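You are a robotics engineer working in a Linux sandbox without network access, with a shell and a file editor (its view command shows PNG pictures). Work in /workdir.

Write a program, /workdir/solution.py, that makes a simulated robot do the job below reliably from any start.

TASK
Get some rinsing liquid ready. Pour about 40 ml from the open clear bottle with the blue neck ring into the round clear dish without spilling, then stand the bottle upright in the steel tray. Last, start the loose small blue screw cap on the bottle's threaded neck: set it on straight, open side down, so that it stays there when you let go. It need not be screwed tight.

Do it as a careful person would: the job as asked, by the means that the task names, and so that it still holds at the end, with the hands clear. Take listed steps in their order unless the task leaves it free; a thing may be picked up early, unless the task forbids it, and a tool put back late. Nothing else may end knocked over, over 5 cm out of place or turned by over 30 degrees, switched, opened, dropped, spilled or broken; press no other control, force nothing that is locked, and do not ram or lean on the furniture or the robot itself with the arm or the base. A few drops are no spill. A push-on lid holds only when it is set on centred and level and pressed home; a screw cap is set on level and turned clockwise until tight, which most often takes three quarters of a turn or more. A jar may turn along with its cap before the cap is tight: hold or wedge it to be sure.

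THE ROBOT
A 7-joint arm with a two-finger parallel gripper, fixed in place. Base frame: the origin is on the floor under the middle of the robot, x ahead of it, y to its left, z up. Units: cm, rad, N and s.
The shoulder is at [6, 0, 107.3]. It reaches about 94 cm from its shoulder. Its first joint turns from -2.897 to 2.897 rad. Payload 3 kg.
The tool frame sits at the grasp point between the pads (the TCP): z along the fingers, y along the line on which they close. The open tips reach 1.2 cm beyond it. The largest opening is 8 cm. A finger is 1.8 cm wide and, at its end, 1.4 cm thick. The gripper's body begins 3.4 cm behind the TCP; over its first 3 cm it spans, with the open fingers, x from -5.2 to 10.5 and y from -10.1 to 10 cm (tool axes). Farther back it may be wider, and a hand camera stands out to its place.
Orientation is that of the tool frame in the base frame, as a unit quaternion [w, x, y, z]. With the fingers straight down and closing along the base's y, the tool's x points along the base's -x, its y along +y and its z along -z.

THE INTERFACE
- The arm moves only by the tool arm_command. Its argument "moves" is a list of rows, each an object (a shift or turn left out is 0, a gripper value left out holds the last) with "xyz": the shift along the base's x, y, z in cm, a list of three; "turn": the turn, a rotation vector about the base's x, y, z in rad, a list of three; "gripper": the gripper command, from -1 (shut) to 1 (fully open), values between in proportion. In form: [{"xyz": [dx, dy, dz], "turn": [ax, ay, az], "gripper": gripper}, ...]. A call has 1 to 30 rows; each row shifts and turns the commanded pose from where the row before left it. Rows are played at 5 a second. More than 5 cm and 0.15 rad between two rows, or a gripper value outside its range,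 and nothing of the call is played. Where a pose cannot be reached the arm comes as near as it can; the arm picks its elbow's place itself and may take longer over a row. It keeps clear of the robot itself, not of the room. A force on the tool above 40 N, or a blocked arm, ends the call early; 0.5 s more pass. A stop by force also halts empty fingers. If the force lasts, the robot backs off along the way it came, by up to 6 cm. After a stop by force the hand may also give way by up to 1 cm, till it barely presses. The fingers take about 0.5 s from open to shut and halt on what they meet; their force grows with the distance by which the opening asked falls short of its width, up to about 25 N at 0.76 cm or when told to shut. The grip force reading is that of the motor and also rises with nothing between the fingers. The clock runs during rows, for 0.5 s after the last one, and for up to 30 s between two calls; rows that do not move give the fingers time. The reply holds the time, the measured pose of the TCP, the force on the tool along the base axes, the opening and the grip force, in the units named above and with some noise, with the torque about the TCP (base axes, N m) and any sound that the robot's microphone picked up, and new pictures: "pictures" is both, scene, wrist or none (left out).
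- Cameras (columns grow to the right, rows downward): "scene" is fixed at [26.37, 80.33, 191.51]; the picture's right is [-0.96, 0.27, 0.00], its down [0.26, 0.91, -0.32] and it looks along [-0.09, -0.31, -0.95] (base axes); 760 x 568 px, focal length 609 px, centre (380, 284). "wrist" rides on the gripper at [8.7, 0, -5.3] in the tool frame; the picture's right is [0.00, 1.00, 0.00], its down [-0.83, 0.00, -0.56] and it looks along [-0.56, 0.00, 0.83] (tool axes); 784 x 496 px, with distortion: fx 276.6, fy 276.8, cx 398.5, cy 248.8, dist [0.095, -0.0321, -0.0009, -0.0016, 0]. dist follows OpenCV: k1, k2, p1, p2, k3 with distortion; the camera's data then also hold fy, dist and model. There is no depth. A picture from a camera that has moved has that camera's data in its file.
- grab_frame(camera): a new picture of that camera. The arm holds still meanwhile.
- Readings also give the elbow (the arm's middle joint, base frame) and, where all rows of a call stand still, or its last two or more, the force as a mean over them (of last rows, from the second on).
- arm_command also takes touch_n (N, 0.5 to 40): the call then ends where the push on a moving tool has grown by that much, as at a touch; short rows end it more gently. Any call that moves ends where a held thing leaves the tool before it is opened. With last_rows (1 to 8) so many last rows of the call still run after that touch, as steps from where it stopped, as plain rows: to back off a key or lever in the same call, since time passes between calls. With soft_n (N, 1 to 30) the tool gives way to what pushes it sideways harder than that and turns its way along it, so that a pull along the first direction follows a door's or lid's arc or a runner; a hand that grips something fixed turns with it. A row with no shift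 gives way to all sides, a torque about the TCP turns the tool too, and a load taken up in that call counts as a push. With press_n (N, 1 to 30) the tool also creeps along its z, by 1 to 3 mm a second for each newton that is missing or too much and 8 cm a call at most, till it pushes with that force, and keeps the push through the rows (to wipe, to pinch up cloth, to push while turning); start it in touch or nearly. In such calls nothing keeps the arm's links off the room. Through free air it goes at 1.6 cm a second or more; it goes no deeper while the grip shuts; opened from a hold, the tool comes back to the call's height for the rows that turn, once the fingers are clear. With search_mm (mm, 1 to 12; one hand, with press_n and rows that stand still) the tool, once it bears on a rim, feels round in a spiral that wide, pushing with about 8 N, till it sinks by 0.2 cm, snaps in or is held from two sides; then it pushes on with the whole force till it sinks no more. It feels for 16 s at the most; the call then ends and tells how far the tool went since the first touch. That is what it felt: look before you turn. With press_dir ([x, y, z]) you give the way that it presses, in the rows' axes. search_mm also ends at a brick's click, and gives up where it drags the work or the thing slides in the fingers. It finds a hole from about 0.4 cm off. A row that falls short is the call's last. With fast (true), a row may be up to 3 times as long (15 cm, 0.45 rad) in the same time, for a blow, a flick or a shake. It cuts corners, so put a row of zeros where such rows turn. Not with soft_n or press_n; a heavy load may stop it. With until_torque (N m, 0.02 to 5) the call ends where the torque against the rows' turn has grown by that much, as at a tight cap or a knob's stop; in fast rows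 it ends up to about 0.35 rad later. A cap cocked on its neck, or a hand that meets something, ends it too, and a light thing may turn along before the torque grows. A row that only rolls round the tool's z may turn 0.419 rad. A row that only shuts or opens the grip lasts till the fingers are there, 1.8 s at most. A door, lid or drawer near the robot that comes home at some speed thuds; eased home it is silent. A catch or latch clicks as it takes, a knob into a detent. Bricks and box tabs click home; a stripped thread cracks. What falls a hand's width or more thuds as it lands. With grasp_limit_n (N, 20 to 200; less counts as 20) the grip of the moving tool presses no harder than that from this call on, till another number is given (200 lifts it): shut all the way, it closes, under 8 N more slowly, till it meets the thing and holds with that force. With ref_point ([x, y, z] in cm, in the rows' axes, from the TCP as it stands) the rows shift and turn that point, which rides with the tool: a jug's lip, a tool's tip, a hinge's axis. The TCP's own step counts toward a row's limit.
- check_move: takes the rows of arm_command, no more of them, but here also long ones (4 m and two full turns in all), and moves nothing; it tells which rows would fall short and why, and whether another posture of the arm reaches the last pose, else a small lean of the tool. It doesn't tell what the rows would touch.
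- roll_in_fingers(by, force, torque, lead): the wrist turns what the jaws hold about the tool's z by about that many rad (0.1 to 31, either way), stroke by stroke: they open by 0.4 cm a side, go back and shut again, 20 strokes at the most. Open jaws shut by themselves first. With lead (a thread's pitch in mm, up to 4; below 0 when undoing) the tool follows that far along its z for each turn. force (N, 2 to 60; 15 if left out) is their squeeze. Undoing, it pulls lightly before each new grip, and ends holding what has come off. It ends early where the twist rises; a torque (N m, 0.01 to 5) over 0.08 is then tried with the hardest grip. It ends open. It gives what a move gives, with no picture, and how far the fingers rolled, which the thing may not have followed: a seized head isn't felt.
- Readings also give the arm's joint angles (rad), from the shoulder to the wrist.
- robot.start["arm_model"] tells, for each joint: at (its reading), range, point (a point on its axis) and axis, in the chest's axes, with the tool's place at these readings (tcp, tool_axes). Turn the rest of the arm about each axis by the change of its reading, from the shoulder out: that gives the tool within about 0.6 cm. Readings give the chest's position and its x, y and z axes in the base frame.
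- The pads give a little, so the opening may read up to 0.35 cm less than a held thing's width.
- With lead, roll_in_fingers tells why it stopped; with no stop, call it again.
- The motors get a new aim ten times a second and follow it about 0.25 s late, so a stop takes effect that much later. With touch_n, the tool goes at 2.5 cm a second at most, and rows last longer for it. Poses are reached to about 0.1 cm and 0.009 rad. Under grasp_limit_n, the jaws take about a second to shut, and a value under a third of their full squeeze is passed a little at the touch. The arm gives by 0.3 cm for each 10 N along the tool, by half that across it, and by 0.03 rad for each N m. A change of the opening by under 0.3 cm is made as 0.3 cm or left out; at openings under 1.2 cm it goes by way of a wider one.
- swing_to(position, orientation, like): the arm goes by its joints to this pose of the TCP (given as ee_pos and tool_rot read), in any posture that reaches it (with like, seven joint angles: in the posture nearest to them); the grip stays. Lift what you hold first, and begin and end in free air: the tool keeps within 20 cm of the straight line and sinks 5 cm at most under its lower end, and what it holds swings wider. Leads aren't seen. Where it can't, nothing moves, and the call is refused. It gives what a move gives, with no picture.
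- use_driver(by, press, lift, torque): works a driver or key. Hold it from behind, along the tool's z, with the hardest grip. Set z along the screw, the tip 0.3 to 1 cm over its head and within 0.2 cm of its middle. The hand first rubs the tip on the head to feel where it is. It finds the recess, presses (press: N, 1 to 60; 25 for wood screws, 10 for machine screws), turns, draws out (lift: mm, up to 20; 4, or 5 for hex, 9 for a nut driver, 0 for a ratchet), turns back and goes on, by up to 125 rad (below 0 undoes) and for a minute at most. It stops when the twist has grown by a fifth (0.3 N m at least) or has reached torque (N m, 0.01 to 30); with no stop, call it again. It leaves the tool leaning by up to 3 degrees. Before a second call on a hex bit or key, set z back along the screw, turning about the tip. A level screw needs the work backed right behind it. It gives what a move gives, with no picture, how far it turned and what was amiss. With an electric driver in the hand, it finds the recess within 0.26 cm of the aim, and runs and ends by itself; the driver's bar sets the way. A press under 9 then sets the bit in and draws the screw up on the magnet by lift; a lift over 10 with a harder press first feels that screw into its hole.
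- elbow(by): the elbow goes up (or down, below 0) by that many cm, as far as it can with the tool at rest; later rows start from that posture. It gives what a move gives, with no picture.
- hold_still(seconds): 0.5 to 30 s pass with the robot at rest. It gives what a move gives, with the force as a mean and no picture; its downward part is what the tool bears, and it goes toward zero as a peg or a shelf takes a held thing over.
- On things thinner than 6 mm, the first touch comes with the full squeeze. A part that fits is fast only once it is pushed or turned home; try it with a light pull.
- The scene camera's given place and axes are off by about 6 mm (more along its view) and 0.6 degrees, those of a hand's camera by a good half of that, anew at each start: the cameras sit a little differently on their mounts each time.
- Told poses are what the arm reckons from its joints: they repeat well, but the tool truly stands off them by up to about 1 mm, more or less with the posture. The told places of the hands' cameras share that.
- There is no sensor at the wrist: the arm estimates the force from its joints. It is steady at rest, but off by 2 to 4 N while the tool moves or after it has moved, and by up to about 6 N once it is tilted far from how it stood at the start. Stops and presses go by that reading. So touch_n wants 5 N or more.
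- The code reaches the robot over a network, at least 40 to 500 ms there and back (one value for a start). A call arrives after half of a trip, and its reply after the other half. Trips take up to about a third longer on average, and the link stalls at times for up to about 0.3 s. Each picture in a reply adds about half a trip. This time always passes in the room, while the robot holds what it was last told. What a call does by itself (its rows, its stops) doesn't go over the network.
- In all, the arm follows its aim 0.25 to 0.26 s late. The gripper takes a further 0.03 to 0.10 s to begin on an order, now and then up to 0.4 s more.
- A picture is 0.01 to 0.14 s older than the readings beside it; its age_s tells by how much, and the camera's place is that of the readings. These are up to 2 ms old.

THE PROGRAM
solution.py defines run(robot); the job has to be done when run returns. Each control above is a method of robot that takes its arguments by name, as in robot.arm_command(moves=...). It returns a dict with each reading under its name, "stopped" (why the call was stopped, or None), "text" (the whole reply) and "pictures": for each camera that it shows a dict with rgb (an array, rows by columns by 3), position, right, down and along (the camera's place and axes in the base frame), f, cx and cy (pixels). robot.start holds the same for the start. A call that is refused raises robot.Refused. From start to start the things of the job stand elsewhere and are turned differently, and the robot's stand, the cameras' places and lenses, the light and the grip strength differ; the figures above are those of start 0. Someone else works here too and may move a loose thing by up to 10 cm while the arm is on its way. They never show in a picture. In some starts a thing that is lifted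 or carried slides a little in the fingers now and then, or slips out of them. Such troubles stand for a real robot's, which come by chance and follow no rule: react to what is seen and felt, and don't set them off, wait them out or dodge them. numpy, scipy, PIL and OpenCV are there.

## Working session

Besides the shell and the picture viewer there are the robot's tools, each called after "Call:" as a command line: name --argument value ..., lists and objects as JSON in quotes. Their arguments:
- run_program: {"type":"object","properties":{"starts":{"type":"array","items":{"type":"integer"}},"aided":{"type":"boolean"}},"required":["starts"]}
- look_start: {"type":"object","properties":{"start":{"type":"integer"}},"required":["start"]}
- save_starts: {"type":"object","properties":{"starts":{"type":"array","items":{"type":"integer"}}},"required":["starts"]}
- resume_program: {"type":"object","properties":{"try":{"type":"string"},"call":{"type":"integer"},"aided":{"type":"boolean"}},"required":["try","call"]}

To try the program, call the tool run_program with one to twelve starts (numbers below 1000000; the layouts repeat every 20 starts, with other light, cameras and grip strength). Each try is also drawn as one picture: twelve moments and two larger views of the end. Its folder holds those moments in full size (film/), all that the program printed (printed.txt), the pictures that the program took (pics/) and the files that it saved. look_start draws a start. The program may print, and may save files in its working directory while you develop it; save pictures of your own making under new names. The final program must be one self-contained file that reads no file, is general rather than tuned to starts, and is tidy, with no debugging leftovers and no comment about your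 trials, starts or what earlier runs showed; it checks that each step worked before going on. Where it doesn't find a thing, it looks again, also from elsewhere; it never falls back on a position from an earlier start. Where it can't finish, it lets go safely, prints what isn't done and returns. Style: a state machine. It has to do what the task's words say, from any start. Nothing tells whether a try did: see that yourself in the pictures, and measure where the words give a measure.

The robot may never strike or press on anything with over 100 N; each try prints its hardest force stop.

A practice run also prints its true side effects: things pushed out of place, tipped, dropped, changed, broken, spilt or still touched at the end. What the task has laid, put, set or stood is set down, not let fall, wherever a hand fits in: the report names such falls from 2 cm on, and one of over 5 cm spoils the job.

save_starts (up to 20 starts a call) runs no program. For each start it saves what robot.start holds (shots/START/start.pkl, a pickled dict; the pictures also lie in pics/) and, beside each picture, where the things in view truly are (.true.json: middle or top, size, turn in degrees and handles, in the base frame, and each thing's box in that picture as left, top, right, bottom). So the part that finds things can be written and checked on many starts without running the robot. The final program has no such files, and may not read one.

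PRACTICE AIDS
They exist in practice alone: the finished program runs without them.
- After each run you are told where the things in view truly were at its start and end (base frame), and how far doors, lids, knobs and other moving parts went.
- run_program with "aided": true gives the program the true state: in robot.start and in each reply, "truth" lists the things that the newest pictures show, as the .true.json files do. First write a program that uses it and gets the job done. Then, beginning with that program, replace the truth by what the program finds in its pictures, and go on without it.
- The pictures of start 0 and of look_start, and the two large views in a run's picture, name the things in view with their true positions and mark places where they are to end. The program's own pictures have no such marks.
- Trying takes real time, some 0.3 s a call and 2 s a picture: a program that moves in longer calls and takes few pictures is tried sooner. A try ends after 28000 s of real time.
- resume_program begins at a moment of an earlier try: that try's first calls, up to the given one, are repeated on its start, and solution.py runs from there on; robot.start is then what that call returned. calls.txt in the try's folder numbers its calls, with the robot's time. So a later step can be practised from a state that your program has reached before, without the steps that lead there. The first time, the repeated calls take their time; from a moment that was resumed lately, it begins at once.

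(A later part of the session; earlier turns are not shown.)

View /workdir/pics/v.png

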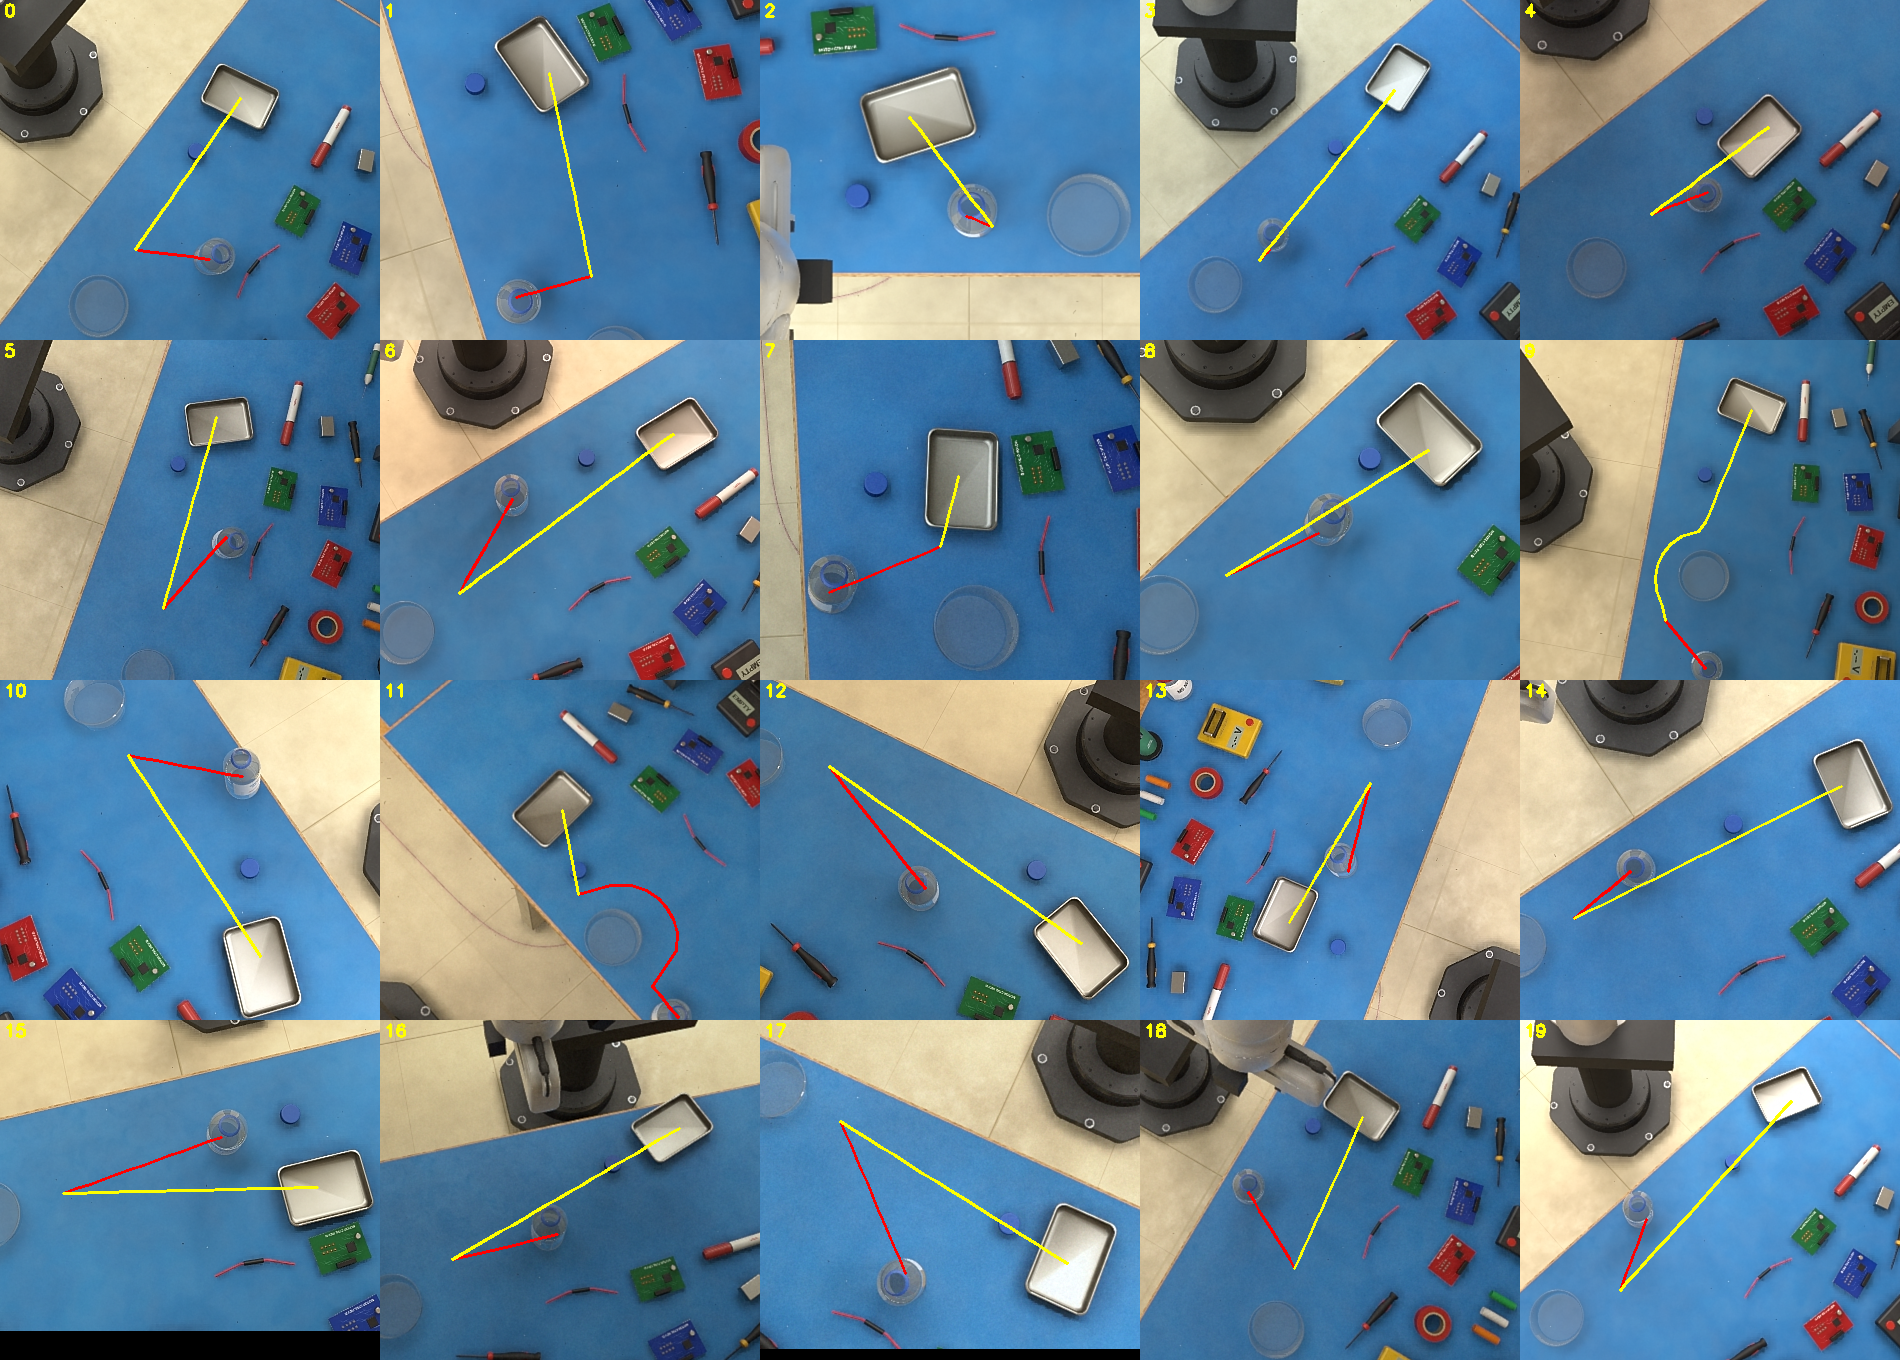

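```bash
cd /workdir/dev && cat build.sh && wc -l p*.py && cat p1_head.py
```

```text
#!/bin/bash
cd /workdir/dev
cat p1_head.py p2_vision.py p3_measure.py p4_arm.py > vis.py
if [ "$1" = final ]; then cat vis.py p5_job.py | grep -v '#DEV$' > ../solution.py
else cat vis.py p5_job.py devtail.py $1 > ../solution.py; fi
python3 -c "import sys; sys.path.insert(0,'..'); import solution"; rm -rf ../__pycache__
    72 p1_head.py
   244 p2_vision.py
    75 p3_measure.py
   238 p4_arm.py
   219 p4_v2.py
   745 p5_job.py
   514 p5_old.py
   647 p5_v2.py
   689 p5_v3.py
   700 p5_v4.py
  4143 total
"""Pour 40 ml from the bottle into the dish, stand the bottle in the tray, start its cap.

Units are cm, rad, N and s; places are in the robot's base frame unless said otherwise.
"""
from collections import Counter, namedtuple

import cv2
import numpy as np
from scipy import ndimage
from scipy.optimize import least_squares
from scipy.spatial.transform import Rotation

UP = np.array([0.0, 0.0, 1.0])
BENCH_Z = 86.0

# Shapes of the things; heights count from each thing's foot.
BOTTLE_RADIUS, BOTTLE_HEIGHT = 2.75, 14.8
RING_HEIGHT, RING_RADIUS, RING_ROUNDING = 13.13, 1.395, 0.095
LIQUID_RADIUS = 2.6
CAP_RADIUS, CAP_HEIGHT = 1.475, 1.53
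DISH_RADIUS, DISH_FOOT_RADIUS, DISH_HEIGHT = 4.95, 4.5, 4.0
TRAY_HALF, TRAY_HEIGHT, TRAY_FLOOR = np.array([6.5, 4.5]), 2.2, 0.37

Pose = namedtuple("Pose", "position axes")


def unit(v):
    return v / np.linalg.norm(v, axis=-1, keepdims=True)


def turn(vector):
    return Rotation.from_rotvec(vector).as_matrix()


def turn_between(start, end):
    return Rotation.from_matrix(end @ start.T).as_rotvec()


def shifted(pose, shift):
    return Pose(pose.position + shift, pose.axes)


def carried(frame, pose):
    """A pose that is given within frame, in the base frame."""
    return Pose(frame.position + frame.axes @ pose.position, frame.axes @ pose.axes)


def within(frame, pose):
    return Pose((pose.position - frame.position) @ frame.axes, frame.axes.T @ pose.axes)


def heading(angle):
    angle = np.asarray(angle, float)
    return np.stack([np.cos(angle), np.sin(angle), np.zeros_like(angle)], -1)


def bearing(v):
    return float(np.arctan2(v[1], v[0]))


def wrapped(angle):
    return (angle + np.pi) % (2 * np.pi) - np.pi


def flat_distance(a, b):
    return float(np.hypot(a[0] - b[0], a[1] - b[1]))


def ramp(x, zero, one):
    return np.clip((x - zero) / (one - zero), 0.0, 1.0)
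```

```bash
cd /workdir/dev && cat p5_job.py
```

```text
# ---------------------------------------------------------------- the job

POUR, STAND, CLOSE = "pour 40 ml into the dish", "stand the bottle in the tray", "start the cap on the neck"

WANTED_ML, SHORT_BY_ML = 40.0, 3.5
ML_PER_CM = np.pi * LIQUID_RADIUS ** 2
# Held at POUR_TILT, the bottle drains to POUR_LEVEL; each further rad lowers that by LEVEL_PER_RAD.
POUR_TILT, POUR_LEVEL, LEVEL_PER_RAD, DRAIN_SECONDS = np.radians(85.0), 5.82, 25.5, 6.0
PEEK_TILT = np.radians(60.0)

GRIP_HEIGHT, CARRY_HEIGHTS, SWING_HEIGHT = 8.0, (1.3, 2.1, 2.8, 4.6, 6.0), 30.0
CAP_GRIP_HEIGHT, CAP_CARRY_HEIGHT = 1.5, 24.0
OPEN, BOTTLE_SQUEEZE, CAP_OPENING = 8.0, 4.5, 4.8
REACH, MOVED_BY, DISH_BERTH = 92.0, 12.0, 9.8

BOTTLE_PROFILE = np.array([[2.75, 0, 0], [2.75, 0, 5.0], [2.75, 0, 7.5], [2.75, 0, 9.8],
                           [2.1, 0, 11.4], [1.5, 0, RING_HEIGHT], [1.2, 0, BOTTLE_HEIGHT]])
BOTTLE_FOOTPRINT = np.vstack([circle(1.5, 0, 8), circle(BOTTLE_RADIUS + 1.0, 0, 16)])
# Where the cap is tried on the neck, nearest first; the fingers centre it better across than along.
CAP_TRIES = sorted((0.1 * np.array([i + j % 2 / 2, 0.87 * j]) for i in range(3, -4, -1) for j in range(-2, 3)),
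                   key=lambda aside: np.hypot(aside[0], 1.5 * aside[1]))[:19]

# How a thing in the fingers is watched: its outline, its radius at the pads, how far and for how faint
# an edge to look, and the least shifts across and along the line of sight that count as a slide.
Watch = namedtuple("Watch", "shape radius search least across along")
WATCHES = {"bottle": Watch(RING, BOTTLE_RADIUS, 0.7, 0.008, 0.065, 0.14),
           "cap": Watch(CAP, CAP_RADIUS, 0.4, 0.004, 0.06, 0.25)}


def holding(held, foot, azimuth, tilt=0.0):
    """The tool pose that puts a thing's foot at foot, tipped toward azimuth; held is its pose in the tool."""
    axes = turn(UP * azimuth) @ turn([0.0, tilt, 0.0]) @ held.axes.T
    return Pose(foot - axes @ held.position, axes)


def plain_hold(height, pitch):
    """The pose in the tool of a thing gripped squarely at height, the fingers pitched down."""
    axes = facing(0.0, pitch).T
    return Pose(axes @ (-height * UP), axes)


SIDE_HOLD = plain_hold(GRIP_HEIGHT, 0.0)


def entry(foot, azimuth):
    """The hand's way in to a standing bottle, from behind and above."""
    grip = holding(SIDE_HOLD, foot, azimuth)
    return [shifted(grip, up * UP - back * heading(azimuth))
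            for back, up in ((9.0, 5.0), (4.5, 1.0), (0.0, 0.0))]


def overlook(foot, azimuth, height=SWING_HEIGHT, back=7.0):
    """A tool pose from which the wrist camera looks down at a place on the bench."""
    return Pose(foot + height * UP - back * heading(azimuth), facing(azimuth, 0.95))


def pouring(held, dish, azimuth, tilt, hover=CARRY_HEIGHTS[0]):
    """The tool pose on the way from upright beside the dish, hover above the bench, to the lip over it."""
    profile = BOTTLE_PROFILE @ (turn(UP * azimuth) @ turn([0.0, tilt, 0.0])).T
    share = ramp(tilt, 0.0, PEEK_TILT)
    foot = dish - (10.0 - 9.0 * share) * heading(azimuth) - profile[-1]
    foot[2] = dish[2] + hover + share * (DISH_HEIGHT + 1.2 - hover) - profile[:, 2].min()
    return holding(held, foot, azimuth, tilt)


def tilt_for(level):
    """The tilt at which the bottle drains to level."""
    return POUR_TILT + (POUR_LEVEL - level) / LEVEL_PER_RAD


class Job:
    """The state machine: each state does one step, checks it and names the next state."""

    VISITS = 20

    def __init__(self, robot):
        self.robot = robot
        self.arm = Arm(robot)
        self.model = Kinematics(robot.start)
        self.camera = within(self.arm.pose, camera_pose(robot.start["pictures"]["wrist"]))
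        self.mount = Mount()
        self.bench = np.r_[self.model.shoulder[:2], BENCH_Z]
        self.things, self.missing, self.views = {}, set(FINDERS), []
        self.mat = np.zeros((0, 2))
        self.side, self.azimuth, self.pitch, self.neck_azimuth = -1.0, 0.0, np.pi / 2, 0.0
        self.carrying = self.held = self.held_as_seen = self.taken_from = None
        self.slid, self.tilt_bias, self.hover = False, 0.0, CARRY_HEIGHTS[0]
        self.full_level = self.level = None
        self.done = {POUR: False, STAND: False, CLOSE: False}

    def run(self):
        state, visits = self.survey, Counter()
        while state is not None and visits[self.give_up] < 3:
            if visits[state] >= self.VISITS:
                state = self.give_up
            visits[state] += 1
            print("%.0f s: %s" % (self.arm.reply["time_s"], state.__name__))
            self.robot.tag = state.__name__  #DEV
            self.robot.job = self  #DEV
            try:
                state = state()
            except (Trouble, self.robot.Refused) as trouble:
                print("  trouble:", trouble)
                self.missing.update(getattr(trouble, "lost", ()))
                state = self.give_up if visits[self.give_up] else self.recover
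        for step, done in self.done.items():
            print(("done: " if done else "NOT done: ") + step)

    # ------------------------------------------------------------ looking

    def wrist_view(self):
        """A picture whose camera is placed by the tool's pose, so that eye and hand agree."""
        return View(self.arm.picture("wrist"), self.mount.correction, carried(self.arm.pose, self.camera))

    def look_for_missing(self, view, centre, reach):
        for name in sorted(self.missing):
            sighting = find(name, view, centre, reach)
            if sighting:
                self.things[name] = sighting
                self.missing.remove(name)
                dev_compare(self, name, sighting)  #DEV
        return not self.missing

    def refine(self, view, *names):
        """Updates the things that a wrist picture shows well; returns their names."""
        seen = []
        for name in names:
            known = self.things[name].foot
            sighting = find(name, view, np.r_[known[:2], self.bench[2]], MOVED_BY)
            if sighting and sighting.score > 0.55 and np.linalg.norm(sighting.foot - view.position) < 60:
                self.things[name] = sighting
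                seen.append(name)
                dev_compare(self, name, sighting)  #DEV
        return seen

    def look_down_at(self, name):
        """Goes above a thing and looks at it, from other sides too if need be; returns the view."""
        self.rise(SWING_HEIGHT)
        foot = self.things[name].foot
        for aside in (-0.9, -0.2, -0.55):
            self.swing(overlook(foot, self.outward(foot) + aside))
            view = self.wrist_view()
            if self.refine(view, name):
                points = np.vstack([self.mat, self.things[name].foot[:2], mat_points(view, foot, 30.0)])
                self.mat = cv2.convexHull(points.astype(np.float32))[:, 0]
                return view
        raise Trouble("the %s is not in view" % name, lost=[name])

    def glance(self):
        """Checks in the scene picture whether someone has moved what stands on the bench."""
        view = View(self.arm.picture("scene"))
        for name in ("dish", "tray", "cap"):
            known = self.things[name].foot
            sighting = find(name, view, known, MOVED_BY)
            print("    glance", name, sighting and (round(flat_distance(sighting.foot, known), 2), round(sighting.score, 2)))  #DEV
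            if sighting and sighting.score > 0.6 and flat_distance(sighting.foot, known) > 3.5:
                print("  the %s has been moved" % name)
                self.things[name] = sighting

    def sight_ring(self, view, tolerance=1.5):
        """Measures where the standing bottle is; False if it has gone from where it stood."""
        known = self.things["bottle"].foot
        foot = fit_body(view, RING, known, np.eye(3))
        if foot is None or flat_distance(foot, known) > tolerance:
            sighting = find("bottle", view, known, MOVED_BY)
            if sighting is None:
                raise Trouble("the bottle is not in view", lost=["bottle"])
            foot = fit_body(view, RING, sighting.foot, np.eye(3))
            if foot is None or flat_distance(foot, known) > tolerance:
                self.things["bottle"] = sighting
                self.mount.new_place()
                return False
        foot = self.mount.add(view, foot + RING_HEIGHT * UP) - RING_HEIGHT * UP
        view.remount(self.mount.correction)
        self.things["bottle"] = Sighting(foot, None, 1.0)
        dev_compare(self, "bottle", self.things["bottle"])  #DEV
        return True

    def held_pose(self):
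        return carried(self.arm.pose, self.held)

    def bottle_tilt(self):
        return float(np.arccos(min(self.held_pose().axes[2, 2], 1.0)))

    def landed(self):
        return self.held_pose().position[2] < self.bench[2] + 0.7

    def grips(self):
        return abs(self.arm.opening + 0.05 - 2 * WATCHES[self.carrying].radius) < 0.4

    def follow(self, view):
        """Keeps up with the thing in the fingers; True if it has slid since the last look."""
        watch, thing = WATCHES[self.carrying], self.held_pose()
        guesses = (thing.position - step * 1.5 * watch.search * thing.axes[:, 2] for step in range(3))
        fits = (fit_body(view, watch.shape, guess, thing.axes, watch.search, watch.least) for guess in guesses)
        foot = next((fit for fit in fits if fit is not None), None)
        if foot is None or not self.grips():
            raise Trouble("the %s is not in the fingers as it was" % self.carrying)
        seen = (foot + thing.axes @ watch.shape.mean(0) - view.position) @ view.axes
        if self.held_as_seen is None:
            self.held_as_seen = seen
        shift = seen - self.held_as_seen
        print("    %s in hand" % self.carrying, (foot - self.arm.pose.position) @ self.arm.pose.axes, "held", self.held.position, "across %.3f along %.3f" % (np.linalg.norm(np.cross(shift, unit(seen))), shift @ unit(seen)), self.arm.opening, self.arm.reply["gripper_force"], self.arm.reply["time_s"])  #DEV
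        if np.linalg.norm(np.cross(shift, unit(seen))) < watch.across and abs(shift @ unit(seen)) < watch.along:
            return False
        print("  the %s has slid by %.2f cm" % (self.carrying, np.linalg.norm(shift)))
        self.held = shifted(self.held, view.axes @ shift @ self.arm.pose.axes)
        self.held_as_seen, self.slid = seen, True
        return True

    def read_level(self, view, bottle):
        """The liquid's level, which is never above the last one read nor far below it."""
        span = (3.0, 9.7) if self.level is None else (self.level - 2.4, self.level + 0.4)
        level, clearness = liquid_level(view, bottle.position, bottle.axes[:, 2], *span)
        print("    level %.2f clear %.2f" % (level, clearness))  #DEV
        return level, clearness

    def bottle_in_tray(self):
        tray = self.things["tray"]
        offset = (self.things["bottle"].foot - tray.foot) @ turn(UP * tray.yaw)
        print("    in tray at", offset)  #DEV
        return bool((np.abs(offset[:2]) < TRAY_HALF - BOTTLE_RADIUS - 0.2).all())

    # ------------------------------------------------------------ planning

    def poured(self):
        return (self.full_level - self.level) * ML_PER_CM

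    def next_dose(self):
        """The ml to aim at: a large dose stops short, and more so if a slide has made the tilt unsure."""
        rest = WANTED_ML - self.poured()
        if self.slid:
            return rest - 20.0
        return rest - 10.0 if rest > 20.0 else rest

    def outward(self, point):
        return bearing(point - self.model.shoulder)

    def gap(self, points, names):
        return min(clearance(points, name, self.things[name]) for name in names)

    def footing(self, place):
        """How far a place lies within the bench's edge."""
        return cv2.pointPolygonTest(self.mat, (float(place[0]), float(place[1])), True)

    def can_stand(self, place):
        """Whether the held bottle may be let go at a place right under it."""
        free = not self.missing and self.gap(place + BOTTLE_FOOTPRINT, ("dish", "tray", "cap")) > 0.5
        return self.footing(place) > 1.0 and (free or self.landed())

    def room(self, poses, opening, names):
        """The least gap between the hand at poses and the named things."""
        return self.gap(np.vstack([pose.position + hand_points(opening) @ pose.axes.T for pose in poses]), names)

    def ease(self, poses):
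        """The arm's least margin along poses, less where the wrist comes near dish or tray."""
        postures = self.model.postures_along(poses)
        if postures is None:
            return -np.inf
        balls = np.vstack([self.model.wrist_balls(joints) for joints in postures])
        return min(*map(self.model.margin, postures), (self.gap(balls, ("dish", "tray")) - WRIST_RADIUS) / 3)

    def best_azimuth(self, point, side, merit):
        """Of the ways to face point from one side, the best one: (merit, azimuth)."""
        asides = np.radians(np.arange(15, 101, 7))
        return max((min(merit(azimuth), 0.5) - 0.05 * abs(aside - 0.95), azimuth)
                   for aside, azimuth in zip(asides, self.outward(point) + side * asides))

    def plan_grip(self, side, foot):
        """The way in to a standing bottle with most margin and room."""
        def merit(azimuth):
            poses = entry(foot, azimuth)
            return min(self.ease(poses), (self.room(poses, OPEN, ("dish", "tray")) - 0.3) / 1.5)
        return self.best_azimuth(foot, side, merit)

    def plan_pour(self, side):
        """The way to pour with most margin that keeps the upright bottle over the bench, if it can."""
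        def merit(azimuth):
            poses = [pouring(SIDE_HOLD, dish, azimuth, tilt) for tilt in np.radians([0, 20, 40, 60, 75, 90])]
            return min(self.ease(poses), 0.06 + max(self.footing(poses[0].position), 0.0) / 10)
        dish = self.things["dish"].foot
        return self.best_azimuth(dish, side, merit)

    def plan_side(self):
        """From which side the hand comes at the bottle, for all that is still to do with it."""
        def merit(side):
            plans = [self.plan_grip(side, self.things["bottle"].foot), self.plan_grip(side, self.place_in_tray())]
            if not self.done[POUR]:
                plans.append(self.plan_pour(side))
            print("    side", side, [round(float(p[0]), 2) for p in plans])  #DEV
            return min(plans)[0] - 0.1 * side
        return max((-1.0, 1.0), key=merit)

    def route(self, start, end, azimuths):
        """The bottle's places from start to end: round the dish, if bench and arm allow, else over it."""
        straight = np.linspace([*start[:2], self.bench[2]], [*end[:2], self.bench[2]], len(azimuths))
        ahead, offsets = heading(bearing(end - start)), straight - self.things["dish"].foot
        bulge = np.sqrt(np.maximum(DISH_BERTH ** 2 - (offsets @ ahead) ** 2, 0.0))
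        bulge[[0, -1]] = 0.0
        detours = [np.outer((bulge > 0) * np.maximum(bulge - offsets @ aside, 0.0), aside)
< truncated lines 301-434 >
...self):  #DEV
        view = self.wrist_view()  #DEV
        foot = fit_body(view, RING, self.things["bottle"].foot, np.eye(3), 0.8)  #DEV
        if foot is not None: print("    STANDING poured %.1f" % ((self.full_level - self.read_level(view, Pose(foot, np.eye(3)))[0]) * ML_PER_CM))  #DEV
  #DEV
    def free_hand(self):
        """Puts what the hand holds back where it was taken from, unless it is the bottle and can stand here."""
        place = self.taken_from
        if self.carrying == "bottle":
            if self.grips():
                if self.bottle_tilt() > 0.1:
                    self.tip(self.bottle_tilt(), 0.0, 0.5)
                below = np.r_[self.held_pose().position[:2], self.bench[2]]
                if place is None or self.can_stand(below):
                    place = below
                else:
                    self.carry(place, self.plan_grip(self.side, place)[1])
                self.lower(place)
            self.release_bottle()
        elif self.carrying == "cap":
            if self.grips() and place is not None:
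                self.azimuth = self.plan_cap()[0]
                self.rise(CAP_CARRY_HEIGHT)
                self.swing(holding(self.held, place + CAP_CARRY_HEIGHT * UP, self.azimuth))
                self.arm.go(holding(self.held, place + 1.0 * UP, self.azimuth))
                self.lower(place)
            self.arm.let_go(CAP_OPENING)
            self.carrying = None
        self.rise(CAP_CARRY_HEIGHT)

    # ------------------------------------------------------------ states

    def survey(self):
        """Finds the things in the scene picture."""
        if self.model.behind_mast(self.arm.joints):
            return self.leave_mast
        if not self.missing or self.look_for_missing(View(self.arm.picture("scene")), self.bench, REACH):
            return self.view_tray
        return self.search

    def leave_mast(self):
        """Frees a forearm that lies behind the robot's mast: backs round it, then comes over the top."""
        start = self.arm.pose
        for angle in np.radians([100, 125, 150, 175, 200, 215]):
            if angle > bearing(start.position - MAST) % (2 * np.pi):
                point = MAST + 27.0 * heading(angle) + (BENCH_Z + 34.0) * UP
                swept = self.outward(point) - self.outward(start.position)
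                self.arm.go(Pose(point, turn(UP * swept) @ start.axes))
        for joints in OVER_THE_TOP:
            self.arm.swing(self.model.forward(joints)[0], joints)
        return self.survey

    def search(self):
        """Looks for missing things from several places, which also takes the arm out of the scene's way."""
        known = [self.outward(thing.foot) for thing in self.things.values()]
        middle = np.mean(known) if known else self.outward(self.arm.pose.position)
        self.rise(SWING_HEIGHT)
        for azimuth in middle + np.array([0.0, 0.45, 0.9, -0.45, -0.9]):
            pose = overlook(self.bench + 55.0 * heading(azimuth), azimuth - 0.3)
            joints = self.model.posture_for(pose)
            if joints is None or self.model.margin(joints) < 0.1:
                continue
            self.swing(pose)
            if (self.look_for_missing(self.wrist_view(), self.bench + 60.0 * heading(azimuth), 30.0)
                    or self.look_for_missing(View(self.arm.picture("scene")), self.bench, REACH)):
                return self.view_tray
        print("  not found:", ", ".join(sorted(self.missing)))
        return self.give_up

    def view_tray(self):
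        """Looks at the tray from above, and whether the bottle stands in it once the pouring is done."""
        self.views = [self.look_down_at("tray")]
        self.refine(self.views[0], "cap")
        if not self.done[POUR]:
            return self.view_dish
        self.done[STAND] = bool(self.refine(self.views[0], "bottle")) and self.bottle_in_tray()
        return self.view_neck if self.done[STAND] else self.view_bottle

    def view_dish(self):
        self.views.append(self.look_down_at("dish"))
        return self.view_bottle

    def view_bottle(self):
        """Looks at the bottle from above, from two directions, which also calibrates the camera."""
        self.side = self.plan_side()
        foot = self.things["bottle"].foot
        azimuths = [a for a in self.outward(foot) + self.side * np.radians(np.arange(10, 111, 10))
                    if self.ease([overlook(foot, a), overlook(foot, a, 18.0, 2.0)]) > 0.25]
        if not azimuths:
            raise Trouble("the bottle is out of reach", lost=["bottle"])
        self.rise(SWING_HEIGHT)
        self.arm.grip(OPEN, grasp_limit_n=200)
        self.swing(overlook(foot, azimuths[-1]))
        self.views.append(self.wrist_view())
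        if not self.refine(self.views[-1], "bottle"):
            raise Trouble("the bottle is not in view", lost=["bottle"])
        self.mount.new_place()
        if flat_distance(self.things["bottle"].foot, foot) > 4.0 or not self.sight_ring(self.views[-1]):
            return self.view_bottle
        for azimuth in (azimuths[-1], azimuths[0]):
            self.arm.go(overlook(self.things["bottle"].foot, azimuth, 18.0, 2.0))
            self.views.append(self.wrist_view())
            if not self.sight_ring(self.views[-1]):
                return self.view_bottle
        for view in self.views:
            self.refine(view.remount(self.mount.correction), "dish", "tray", "cap")
        return self.grasp_bottle

    def grasp_bottle(self):
        """Comes at the bottle from the side, reads its level on the way and grips it."""
        merit, self.azimuth = self.plan_grip(self.side, self.things["bottle"].foot)
        if merit < 0:
            raise Trouble("there is no room to take the bottle")
        levels = []
        for stage in range(3):
            pose = entry(self.things["bottle"].foot, self.azimuth)[stage]
            if stage == 0:
                self.arm.go(shifted(pose, 7.0 * UP), pose)
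            else:
                self.arm.go(pose, speed=9.0)
            view = self.wrist_view()
            if not self.sight_ring(view):
                self.arm.go(shifted(self.arm.aim, 12.0 * UP - 4.0 * heading(self.azimuth)))
                return self.view_bottle
            levels.append(self.read_level(view, Pose(self.things["bottle"].foot, np.eye(3)))[0])
        foot = self.things["bottle"].foot
        if self.full_level is None:
            self.bench[2] = foot[2]
        for view in self.views:
            self.refine(view.remount(self.mount.correction), "dish", "tray", "cap")
        self.views = []
        self.arm.go(shifted(self.arm.aim, foot + GRIP_HEIGHT * UP - self.arm.pose.position))
        self.arm.grip(BOTTLE_SQUEEZE)
        self.take("bottle", foot)
        view = self.wrist_view()
        self.follow(view)
        levels.append(self.read_level(view, self.held_pose())[0])
        self.level = float(np.median(levels[1:]))
        if self.full_level is None:
            self.full_level = self.level
        return self.judge_amount

    def judge_amount(self):
        """Works out from the level how much has been poured."""
        print("  %.1f ml poured so far" % self.poured())
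        self.done[POUR] = self.done[POUR] or self.poured() > WANTED_ML - SHORT_BY_ML
        self.glance()
        return self.stand_bottle if self.done[POUR] else self.pour

    def pour(self):
        """One dose: tips the bottle till it drains to a set level, rights it and reads the level."""
        merit, azimuth = self.plan_pour(self.side)
        if merit < 0:
            raise Trouble("the dish is out of reach", lost=["dish"])
        place = carried(pouring(self.held, self.things["dish"].foot, azimuth, 0.0), self.held).position
        if flat_distance(place, self.held_pose().position) > 1.0 or self.landed():
            self.carry(place, azimuth)
        if self.next_dose() < SHORT_BY_ML:
            return self.regrip

        self.tip(0.0, PEEK_TILT, 0.5)
        view = self.wrist_view()
        self.follow(view)
        if self.next_dose() < SHORT_BY_ML:
            return self.regrip
        dish = fit_dish(view, self.things["dish"].foot)
        dev_compare(self, "dish", dish)  #DEV
        if dish.score < 0.45:
            raise Trouble("the dish is not under the lip", lost=["dish"])
        self.things["dish"] = dish

        tilt = self.drain(tilt_for(self.level - self.next_dose() / ML_PER_CM) + self.tilt_bias)
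        self.arm.wait(1.0)
        view = self.wrist_view()
        self.follow(view)
        level, clearness = self.read_level(view, self.held_pose())
        if self.slid or clearness < 0.4:
            return self.regrip
        print("    DOSE tilt %.2f from %.2f got %.2f bias %.2f" % (np.degrees(tilt), self.level, level, np.degrees(tilt - tilt_for(level))))  #DEV
        self.level, self.tilt_bias = level, (self.tilt_bias + tilt - tilt_for(level)) / 2
        return self.judge_amount

    def regrip(self):
        """Stands the bottle down, where it rights itself and its level can be read anew."""
        self.free_hand()
        return self.view_bottle

    def stand_bottle(self):
        place = self.place_in_tray()
        merit, azimuth = self.plan_grip(self.side, place)
        if merit < 0:
            raise Trouble("there is no room at the tray", lost=["tray"])
        self.carry(place, azimuth)
        if abs(self.lower(place)) > 0.6:
            self.follow(self.wrist_view())
            if not self.landed():
                raise Trouble("the bottle does not meet the tray's floor", lost=["tray"])
        self.release_bottle()
        return self.view_tray

    def view_neck(self):
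        """Turns the hand about the neck, which shows the neck's axis free of camera errors."""
        cap_azimuth, self.pitch = self.plan_cap()
        turns = (0.0, 0.7, 1.4)
        starts = sorted(self.outward(self.things["bottle"].foot) + np.radians(np.arange(-270, -84, 15)),
                        key=lambda a: abs(wrapped(a + turns[-1] - cap_azimuth)))
        for start in starts:
            if self.ease([self.over_neck(start, 8.0)] + [self.over_neck(start + t, 1.0) for t in turns]) > 0.2:
                break
        else:
            raise Trouble("the bottle's neck is out of reach")
        self.swing(self.over_neck(start, 8.0))
        self.mount.new_place()
        if not self.sight_ring(self.wrist_view()):
            return self.view_tray
        for self.neck_azimuth in start + np.array(turns):
            self.arm.go(self.over_neck(self.neck_azimuth, 1.0))
            if not self.sight_ring(self.wrist_view()):
                return self.view_tray
        return self.view_cap

    def view_cap(self):
        self.azimuth, self.pitch = self.plan_cap()
        before = self.things["cap"].foot
        self.rise(CAP_CARRY_HEIGHT)
        self.swing(holding(plain_hold(CAP_GRIP_HEIGHT, self.pitch), before + CAP_CARRY_HEIGHT * UP, self.azimuth))
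        if not self.refine(self.wrist_view(), "cap"):
            raise Trouble("the cap is not in view", lost=["cap"])
        return self.view_cap if flat_distance(before, self.things["cap"].foot) > 1.0 else self.grasp_cap

    def grasp_cap(self):
        held, foot = plain_hold(CAP_GRIP_HEIGHT, self.pitch), self.things["cap"].foot
        for up, speed in ((8.0, 16.0), (2.5, 8.0), (0.0, 5.0)):
            self.arm.go(holding(held, foot + up * UP, self.azimuth), speed=speed, opening=CAP_OPENING)
            view = self.wrist_view()
            cap = fit_outline(view, view.violet, CAP, foot, 0.008)
            dev_compare(self, "cap", cap)  #DEV
            if cap.score < 0.6:
                return self.view_cap
            foot = cap.foot
        self.arm.grip(0.0, grasp_limit_n=20)
        self.take("cap", foot)
        self.held.position[1] = 0.0
        self.follow(self.wrist_view())
        return self.bring_cap

    def bring_cap(self):
        """Carries the cap to just above the neck and checks that both are where they should be."""
        self.azimuth = self.neck_azimuth
        self.rise(CAP_CARRY_HEIGHT)
        self.swing(self.over_neck(self.azimuth, 8.0))
        self.arm.go(self.over_neck(self.azimuth, 1.0))
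        view = self.wrist_view()
        self.follow(view)
        if not self.sight_ring(view, 0.35):
            raise Trouble("the bottle has been moved")
        return self.set_cap

    def set_cap(self):
        """Dips the cap onto the neck, a little aside if it bears on the rim, and gives it a short turn."""
        for aside in CAP_TRIES:
            top = self.things["bottle"].foot + BOTTLE_HEIGHT * UP + turn(UP * self.azimuth)[:, :2] @ aside
            self.arm.go(holding(self.held, top + 0.3 * UP, self.azimuth), speed=4.0)
            self.arm.go(shifted(self.arm.aim, -0.8 * UP), speed=1.5)
            self.follow(self.wrist_view())
            print("    try", aside, self.held_pose().position - top, self.arm.reply["ft_force"])  #DEV
            if self.held_pose().position[2] < top[2] - 0.28:
                break
            self.arm.go(shifted(self.arm.aim, 0.9 * UP), speed=4.0)
        else:
            raise Trouble("the cap does not go onto the neck")
        self.arm.go(shifted(self.arm.aim, -0.72 * UP), speed=1.5)
        print("    pressed", self.held_pose().position - top, self.arm.reply["ft_force"])  #DEV
        twist = turn(-1.0 * UP)
        self.arm.go(Pose(top + twist @ (self.arm.aim.position - top), twist @ self.arm.aim.axes), spin=0.5)
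        self.azimuth -= 1.0
        print("    turned", self.held_pose().position - top, self.arm.reply["ft_force"], self.arm.reply["wrist_torque"])  #DEV
        self.arm.go(shifted(self.arm.aim, (self.arm.pose.position[2] - self.arm.aim.position[2]) * UP))
        self.arm.let_go(CAP_OPENING + 1.0)
        self.carrying = None
        self.arm.go(shifted(self.arm.aim, 3.0 * UP), speed=6.0)
        return self.check_cap

    def check_cap(self):
        """Looks whether the cap has stayed on the neck; takes it again if it sits too high or askew."""
        seat = self.things["bottle"].foot + (BOTTLE_HEIGHT - 1.0) * UP
        foot = fit_body(self.wrist_view(), CAP, seat, np.eye(3))
        print("    cap on neck", foot if foot is None else foot - seat)  #DEV
        if foot is None:
            raise Trouble("the cap is not on the neck", lost=["cap"])
        if np.linalg.norm(foot - seat) > 0.55:
            self.things["cap"] = Sighting(foot, None, 1.0)
            return self.grasp_cap
        self.done[CLOSE] = True
        self.rise(SWING_HEIGHT)
        return None

    def recover(self):
        self.free_hand()
        return self.survey

    def give_up(self):
        """Frees the hand; if putting the thing back fails, the next visit sets it down on the spot."""
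        try:
            self.free_hand()
        finally:
            self.taken_from = None
        return None


def run(robot):
    Job(robot).run()
```

```bash
cd /workdir/dev && sed -n 292,440p p5_job.py; ./build.sh; cat devtail.py | head -80
```

```text
        return max((-1.0, 1.0), key=merit)

    def route(self, start, end, azimuths):
        """The bottle's places from start to end: round the dish, if bench and arm allow, else over it."""
        straight = np.linspace([*start[:2], self.bench[2]], [*end[:2], self.bench[2]], len(azimuths))
        ahead, offsets = heading(bearing(end - start)), straight - self.things["dish"].foot
        bulge = np.sqrt(np.maximum(DISH_BERTH ** 2 - (offsets @ ahead) ** 2, 0.0))
        bulge[[0, -1]] = 0.0
        detours = [np.outer((bulge > 0) * np.maximum(bulge - offsets @ aside, 0.0), aside)
                   for aside in (np.cross(UP, ahead), np.cross(ahead, UP))]
        for detour in sorted(detours, key=np.linalg.norm):
            feet = straight + detour
            poses = [holding(self.held, foot + CARRY_HEIGHTS[-2] * UP, a) for foot, a in zip(feet, azimuths)]
            if not detour.any() or min(map(self.footing, feet)) > 1.0 and self.ease(poses) > 0.05:
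                return feet
        return straight

    def carry_height(self, feet, azimuths):
        """The least height at which bottle, hand and wrist clear everything on the way through feet."""
        names = ("dish", "tray", "cap")
        for height in CARRY_HEIGHTS:
            poses = [holding(self.held, foot + height * UP, azimuth) for foot, azimuth in zip(feet, azimuths)]
            footprints = np.vstack([foot + height * UP + BOTTLE_FOOTPRINT for foot in feet])
            if min(self.gap(footprints, names), self.room(poses, OPEN, names)) > 0.5 and self.ease(poses) > 0:
                break
        return height

    def place_in_tray(self):
        """The tray's middle, or a little along it if that leaves the hand more room at the cap."""
        tray, cap = self.things["tray"], self.things["cap"]
        places = [tray.foot + along * heading(tray.yaw) + TRAY_FLOOR * UP for along in (0, -0.8, 0.8, -1.6, 1.6)]
        return max(places, key=lambda place: min(flat_distance(place, cap.foot), 11.0))

    def plan_cap(self):
        """The azimuth and pitch at which the hand takes the cap with most room."""
        cap, choices = self.things["cap"].foot, []
        for pitch in np.radians([90, 75, 100, 62]):
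            held = plain_hold(CAP_GRIP_HEIGHT, pitch)
            for aside in np.radians(np.arange(-285, 16, 15)):
                azimuth = self.outward(cap) + aside
                poses = [holding(held, cap + up * UP, azimuth) for up in (0.0, 3.0, 7.0, 11.0, CAP_CARRY_HEIGHT)]
                room = self.room(poses, CAP_OPENING, ("bottle", "dish", "tray"))
                if room > 0.2:
                    merit = min(self.ease([poses[0], poses[-1]]), room / 4, 0.5)
                    merit -= 0.02 * abs(aside + 1.3) + 0.5 * abs(pitch - np.pi / 2)
                    choices.append((merit, azimuth, pitch))
            if choices and max(choices)[0] > 0.2:
                break
        if not choices or max(choices)[0] < -0.3:
            raise Trouble("there is no room to take the cap")
        print("    cap plan", np.array(max(choices)))  #DEV
        return max(choices)[1:]

    def over_neck(self, azimuth, gap):
        """The tool pose that has the cap, be it held yet or not, gap above the bottle's lip."""
        held = self.held if self.carrying else plain_hold(CAP_GRIP_HEIGHT, self.pitch)
        return holding(held, self.things["bottle"].foot + (BOTTLE_HEIGHT + gap) * UP, azimuth)

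    # ------------------------------------------------------------ moving

    def rise(self, height):
        lift = self.bench[2] + height - self.arm.aim.position[2]
        if lift > 0.1:
            self.arm.go(shifted(self.arm.aim, lift * UP))

    def swing(self, pose):
        joints = self.model.posture_for(pose)
        if joints is None:
            raise Trouble("a pose is out of reach")
        start = self.arm.joints
        parts = int(np.abs(joints - start).max() / 2.2) + 1
        for share in np.arange(1, parts) / parts:
            midway = start + share * (joints - start)
            self.arm.swing(self.model.forward(midway)[0], midway)
        self.arm.swing(pose, joints)

    def take(self, name, foot):
        """Notes that the fingers have shut on a thing that stands at foot."""
        self.carrying, self.taken_from = name, foot
        self.held = within(self.arm.pose, Pose(foot, turn(UP * self.azimuth)))
        self.held_as_seen, self.slid, self.tilt_bias = None, False, 0.0

    def carry(self, place, azimuth):
        """Takes the upright bottle to above place, low over the bench, and watches it on the way."""
        start = self.held_pose().position
        steps = 4 * (int(flat_distance(start, place) / 10) + 1)
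        azimuths = self.azimuth + np.linspace(0, wrapped(azimuth - self.azimuth), steps + 1)
        feet = self.route(start, place, azimuths)
        for first in range(0, steps, 4):
            self.hover = self.carry_height(feet[first:first + 5], azimuths[first:first + 5])
            if abs(self.bench[2] + self.hover - self.held_pose().position[2]) > 0.4:
                self.glide(feet[first:first + 1], azimuths[first:first + 1])
            self.glide(feet[first + 1:first + 5], azimuths[first + 1:first + 5])

    def glide(self, feet, azimuths):
        """One stretch of carrying, and a look at the bottle."""
        self.azimuth = azimuths[-1]
        self.arm.go(*(holding(self.held, foot + self.hover * UP, a) for foot, a in zip(feet, azimuths)),
                    speed=9.0, spin=0.4)
        self.follow(self.wrist_view())
        if self.landed() or np.linalg.norm(self.held.position - SIDE_HOLD.position) > 2.0:
            raise Trouble("the bottle has slipped down in the fingers")

    def tip(self, start, end, spin):
        tilts = np.linspace(start, end, int(abs(end - start) / 0.15) + 2)[1:]
        self.arm.go(*(pouring(self.held, self.things["dish"].foot, self.azimuth, t, self.hover) for t in tilts),
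                    speed=12.0, spin=spin)

    def drain(self, tilt):
        """Holds the bottle at tilt for a set time, or till it slides; rights it and returns the tilt held."""
        self.tip(PEEK_TILT, tilt - 0.02, 0.35)
        self.tip(tilt - 0.02, tilt, 0.35)
        end = self.arm.reply["time_s"] + DRAIN_SECONDS
        while not self.follow(self.wrist_view()) and self.arm.reply["time_s"] < end - 0.6:
            self.arm.wait(0.6)
        held_at = self.bottle_tilt()
        self.tip(tilt, 0.0, 0.5)
        return held_at

    def lower(self, place):
        """Sinks the held thing till it bears on something; returns how far above place that is."""
        target = holding(self.held, place - 0.9 * UP, self.azimuth)
        for touch in (6.0, 9.0, 12.0):
            self.arm.play(self.arm.eased([target], 1.5, 0.3), touch_n=touch)
            above = self.held_pose().position[2] - place[2]
            print("    lowered to", self.held_pose().position - place, touch)  #DEV
            if above < 0.15:
                break
        return above

    def release_bottle(self):
        """Opens the fingers and backs out the way they came."""
        foot = self.held_pose().position
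        self.arm.let_go(OPEN)
        self.carrying = None
        self.things["bottle"] = Sighting(np.r_[foot[:2], min(foot[2], self.bench[2] + TRAY_FLOOR)], None, 1.0)
        self.mount.new_place()
        back = -heading(self.azimuth)
        self.arm.go(shifted(self.arm.aim, 4.5 * back + 1.0 * UP), speed=5.0)
        if self.level: self.dev_level()  #DEV
        self.arm.go(shifted(self.arm.aim, 4.5 * back + 4.0 * UP), shifted(self.arm.aim, 4.5 * back + 11.0 * UP))

    def dev_level(self):  #DEV
        view = self.wrist_view()  #DEV
        foot = fit_body(view, RING, self.things["bottle"].foot, np.eye(3), 0.8)  #DEV
        if foot is not None: print("    STANDING poured %.1f" % ((self.full_level - self.read_level(view, Pose(foot, np.eye(3)))[0]) * ML_PER_CM))  #DEV
  #DEV
    def free_hand(self):
        """Puts what the hand holds back where it was taken from, unless it is the bottle and can stand here."""

import pickle as _pickle
class _Logged:
    def __init__(s,robot):
        s._r=robot; s.start=robot.start; s.Refused=robot.Refused; s.log=[dict(robot.start,tag='start')]; s.tag=''; s.was={}
    def __getattr__(s,name):
        f=getattr(s._r,name)
        def call(**kw):
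            rep=f(**kw)
            s.log.append(dict(rep,tag=name+':'+s.tag,kw=kw))
            j=s.__dict__.get('job')
            if j is not None and name=='grab_frame':
                s.log[-1]['state']=dict(tag=s.tag,mount=j.mount.correction.copy(),held=None if j.held is None else tuple(j.held),tool=tuple(j.arm.pose),carrying=j.carrying,things={k:tuple(v) for k,v in j.things.items()},opening=j.arm.opening,level=j.level)
            for k,n in _NM.items():
                t=_truth(rep,n)
                if t is None or 'centre' not in t or (j is not None and j.carrying==k): 
                    if j is not None and j.carrying==k: s.was.pop(k,None)
                    continue
                c=np.array(t['centre'])
                if k in s.was and np.linalg.norm(c-s.was[k][0])>0.25: print('   ** MOVED',k,s.was[k],'->',c,'call',len(s.log)-1,'tilt',t.get('tilt'))
                s.was[k]=(c,len(s.log)-1)
            snd=[l for l in rep['text'].split('\n') if 'sound' in l or 'heard' in l]
            if snd: print('   ~~',snd)
            if ('out of reach' in rep['text'] or 'leant' in rep['text']) and name!='check_move': print('   !!',len(s.log)-1,[l for l in rep['text'].split('\n') if 'reach' in l or 'leant' in l])
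            if rep['stopped'] and 'as much as was asked' not in rep['stopped']: print('   !! call',len(s.log)-1,rep['stopped'])
            return rep
        return call
def _truth(rep,name):
    for t in rep.get('truth',[]):
        if t['name']==name: return t
_run=run
def run(robot):
    np.set_printoptions(precision=3,suppress=True,linewidth=170)
    r=_Logged(robot)
    import io,contextlib
    buf=io.StringIO()
    try:
        with contextlib.redirect_stdout(buf): _run(r)
    finally:
        _pickle.dump(r.log,open('log.pkl','wb')); open('full.txt','w').write(buf.getvalue())
        for l in buf.getvalue().split('\n'):
            if any(k in l for k in ('trouble','**','!!','~~','slid','DOSE','STANDING','try','NOT','cap on','not found','give_up','been moved')): print(l.strip()[:150])
_NM={'bottle':'alcohol bottle','cap':'lid','dish':'rinsing dish','tray':'steel parts tray'}
def dev_compare(job,name,s):
    t=_truth(job.arm.reply,_NM[name])
    e='' if t is None else (s.foot-np.r_[np.array(t.get('centre',t.get('top')))[:2],t['foot_top_z'][0] if 'foot_top_z' in t else 86])
    print('    see',name,s.foot,'score %.2f'%s.score,'err',e, job.mount.correction if name=='bottle' else '')
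```

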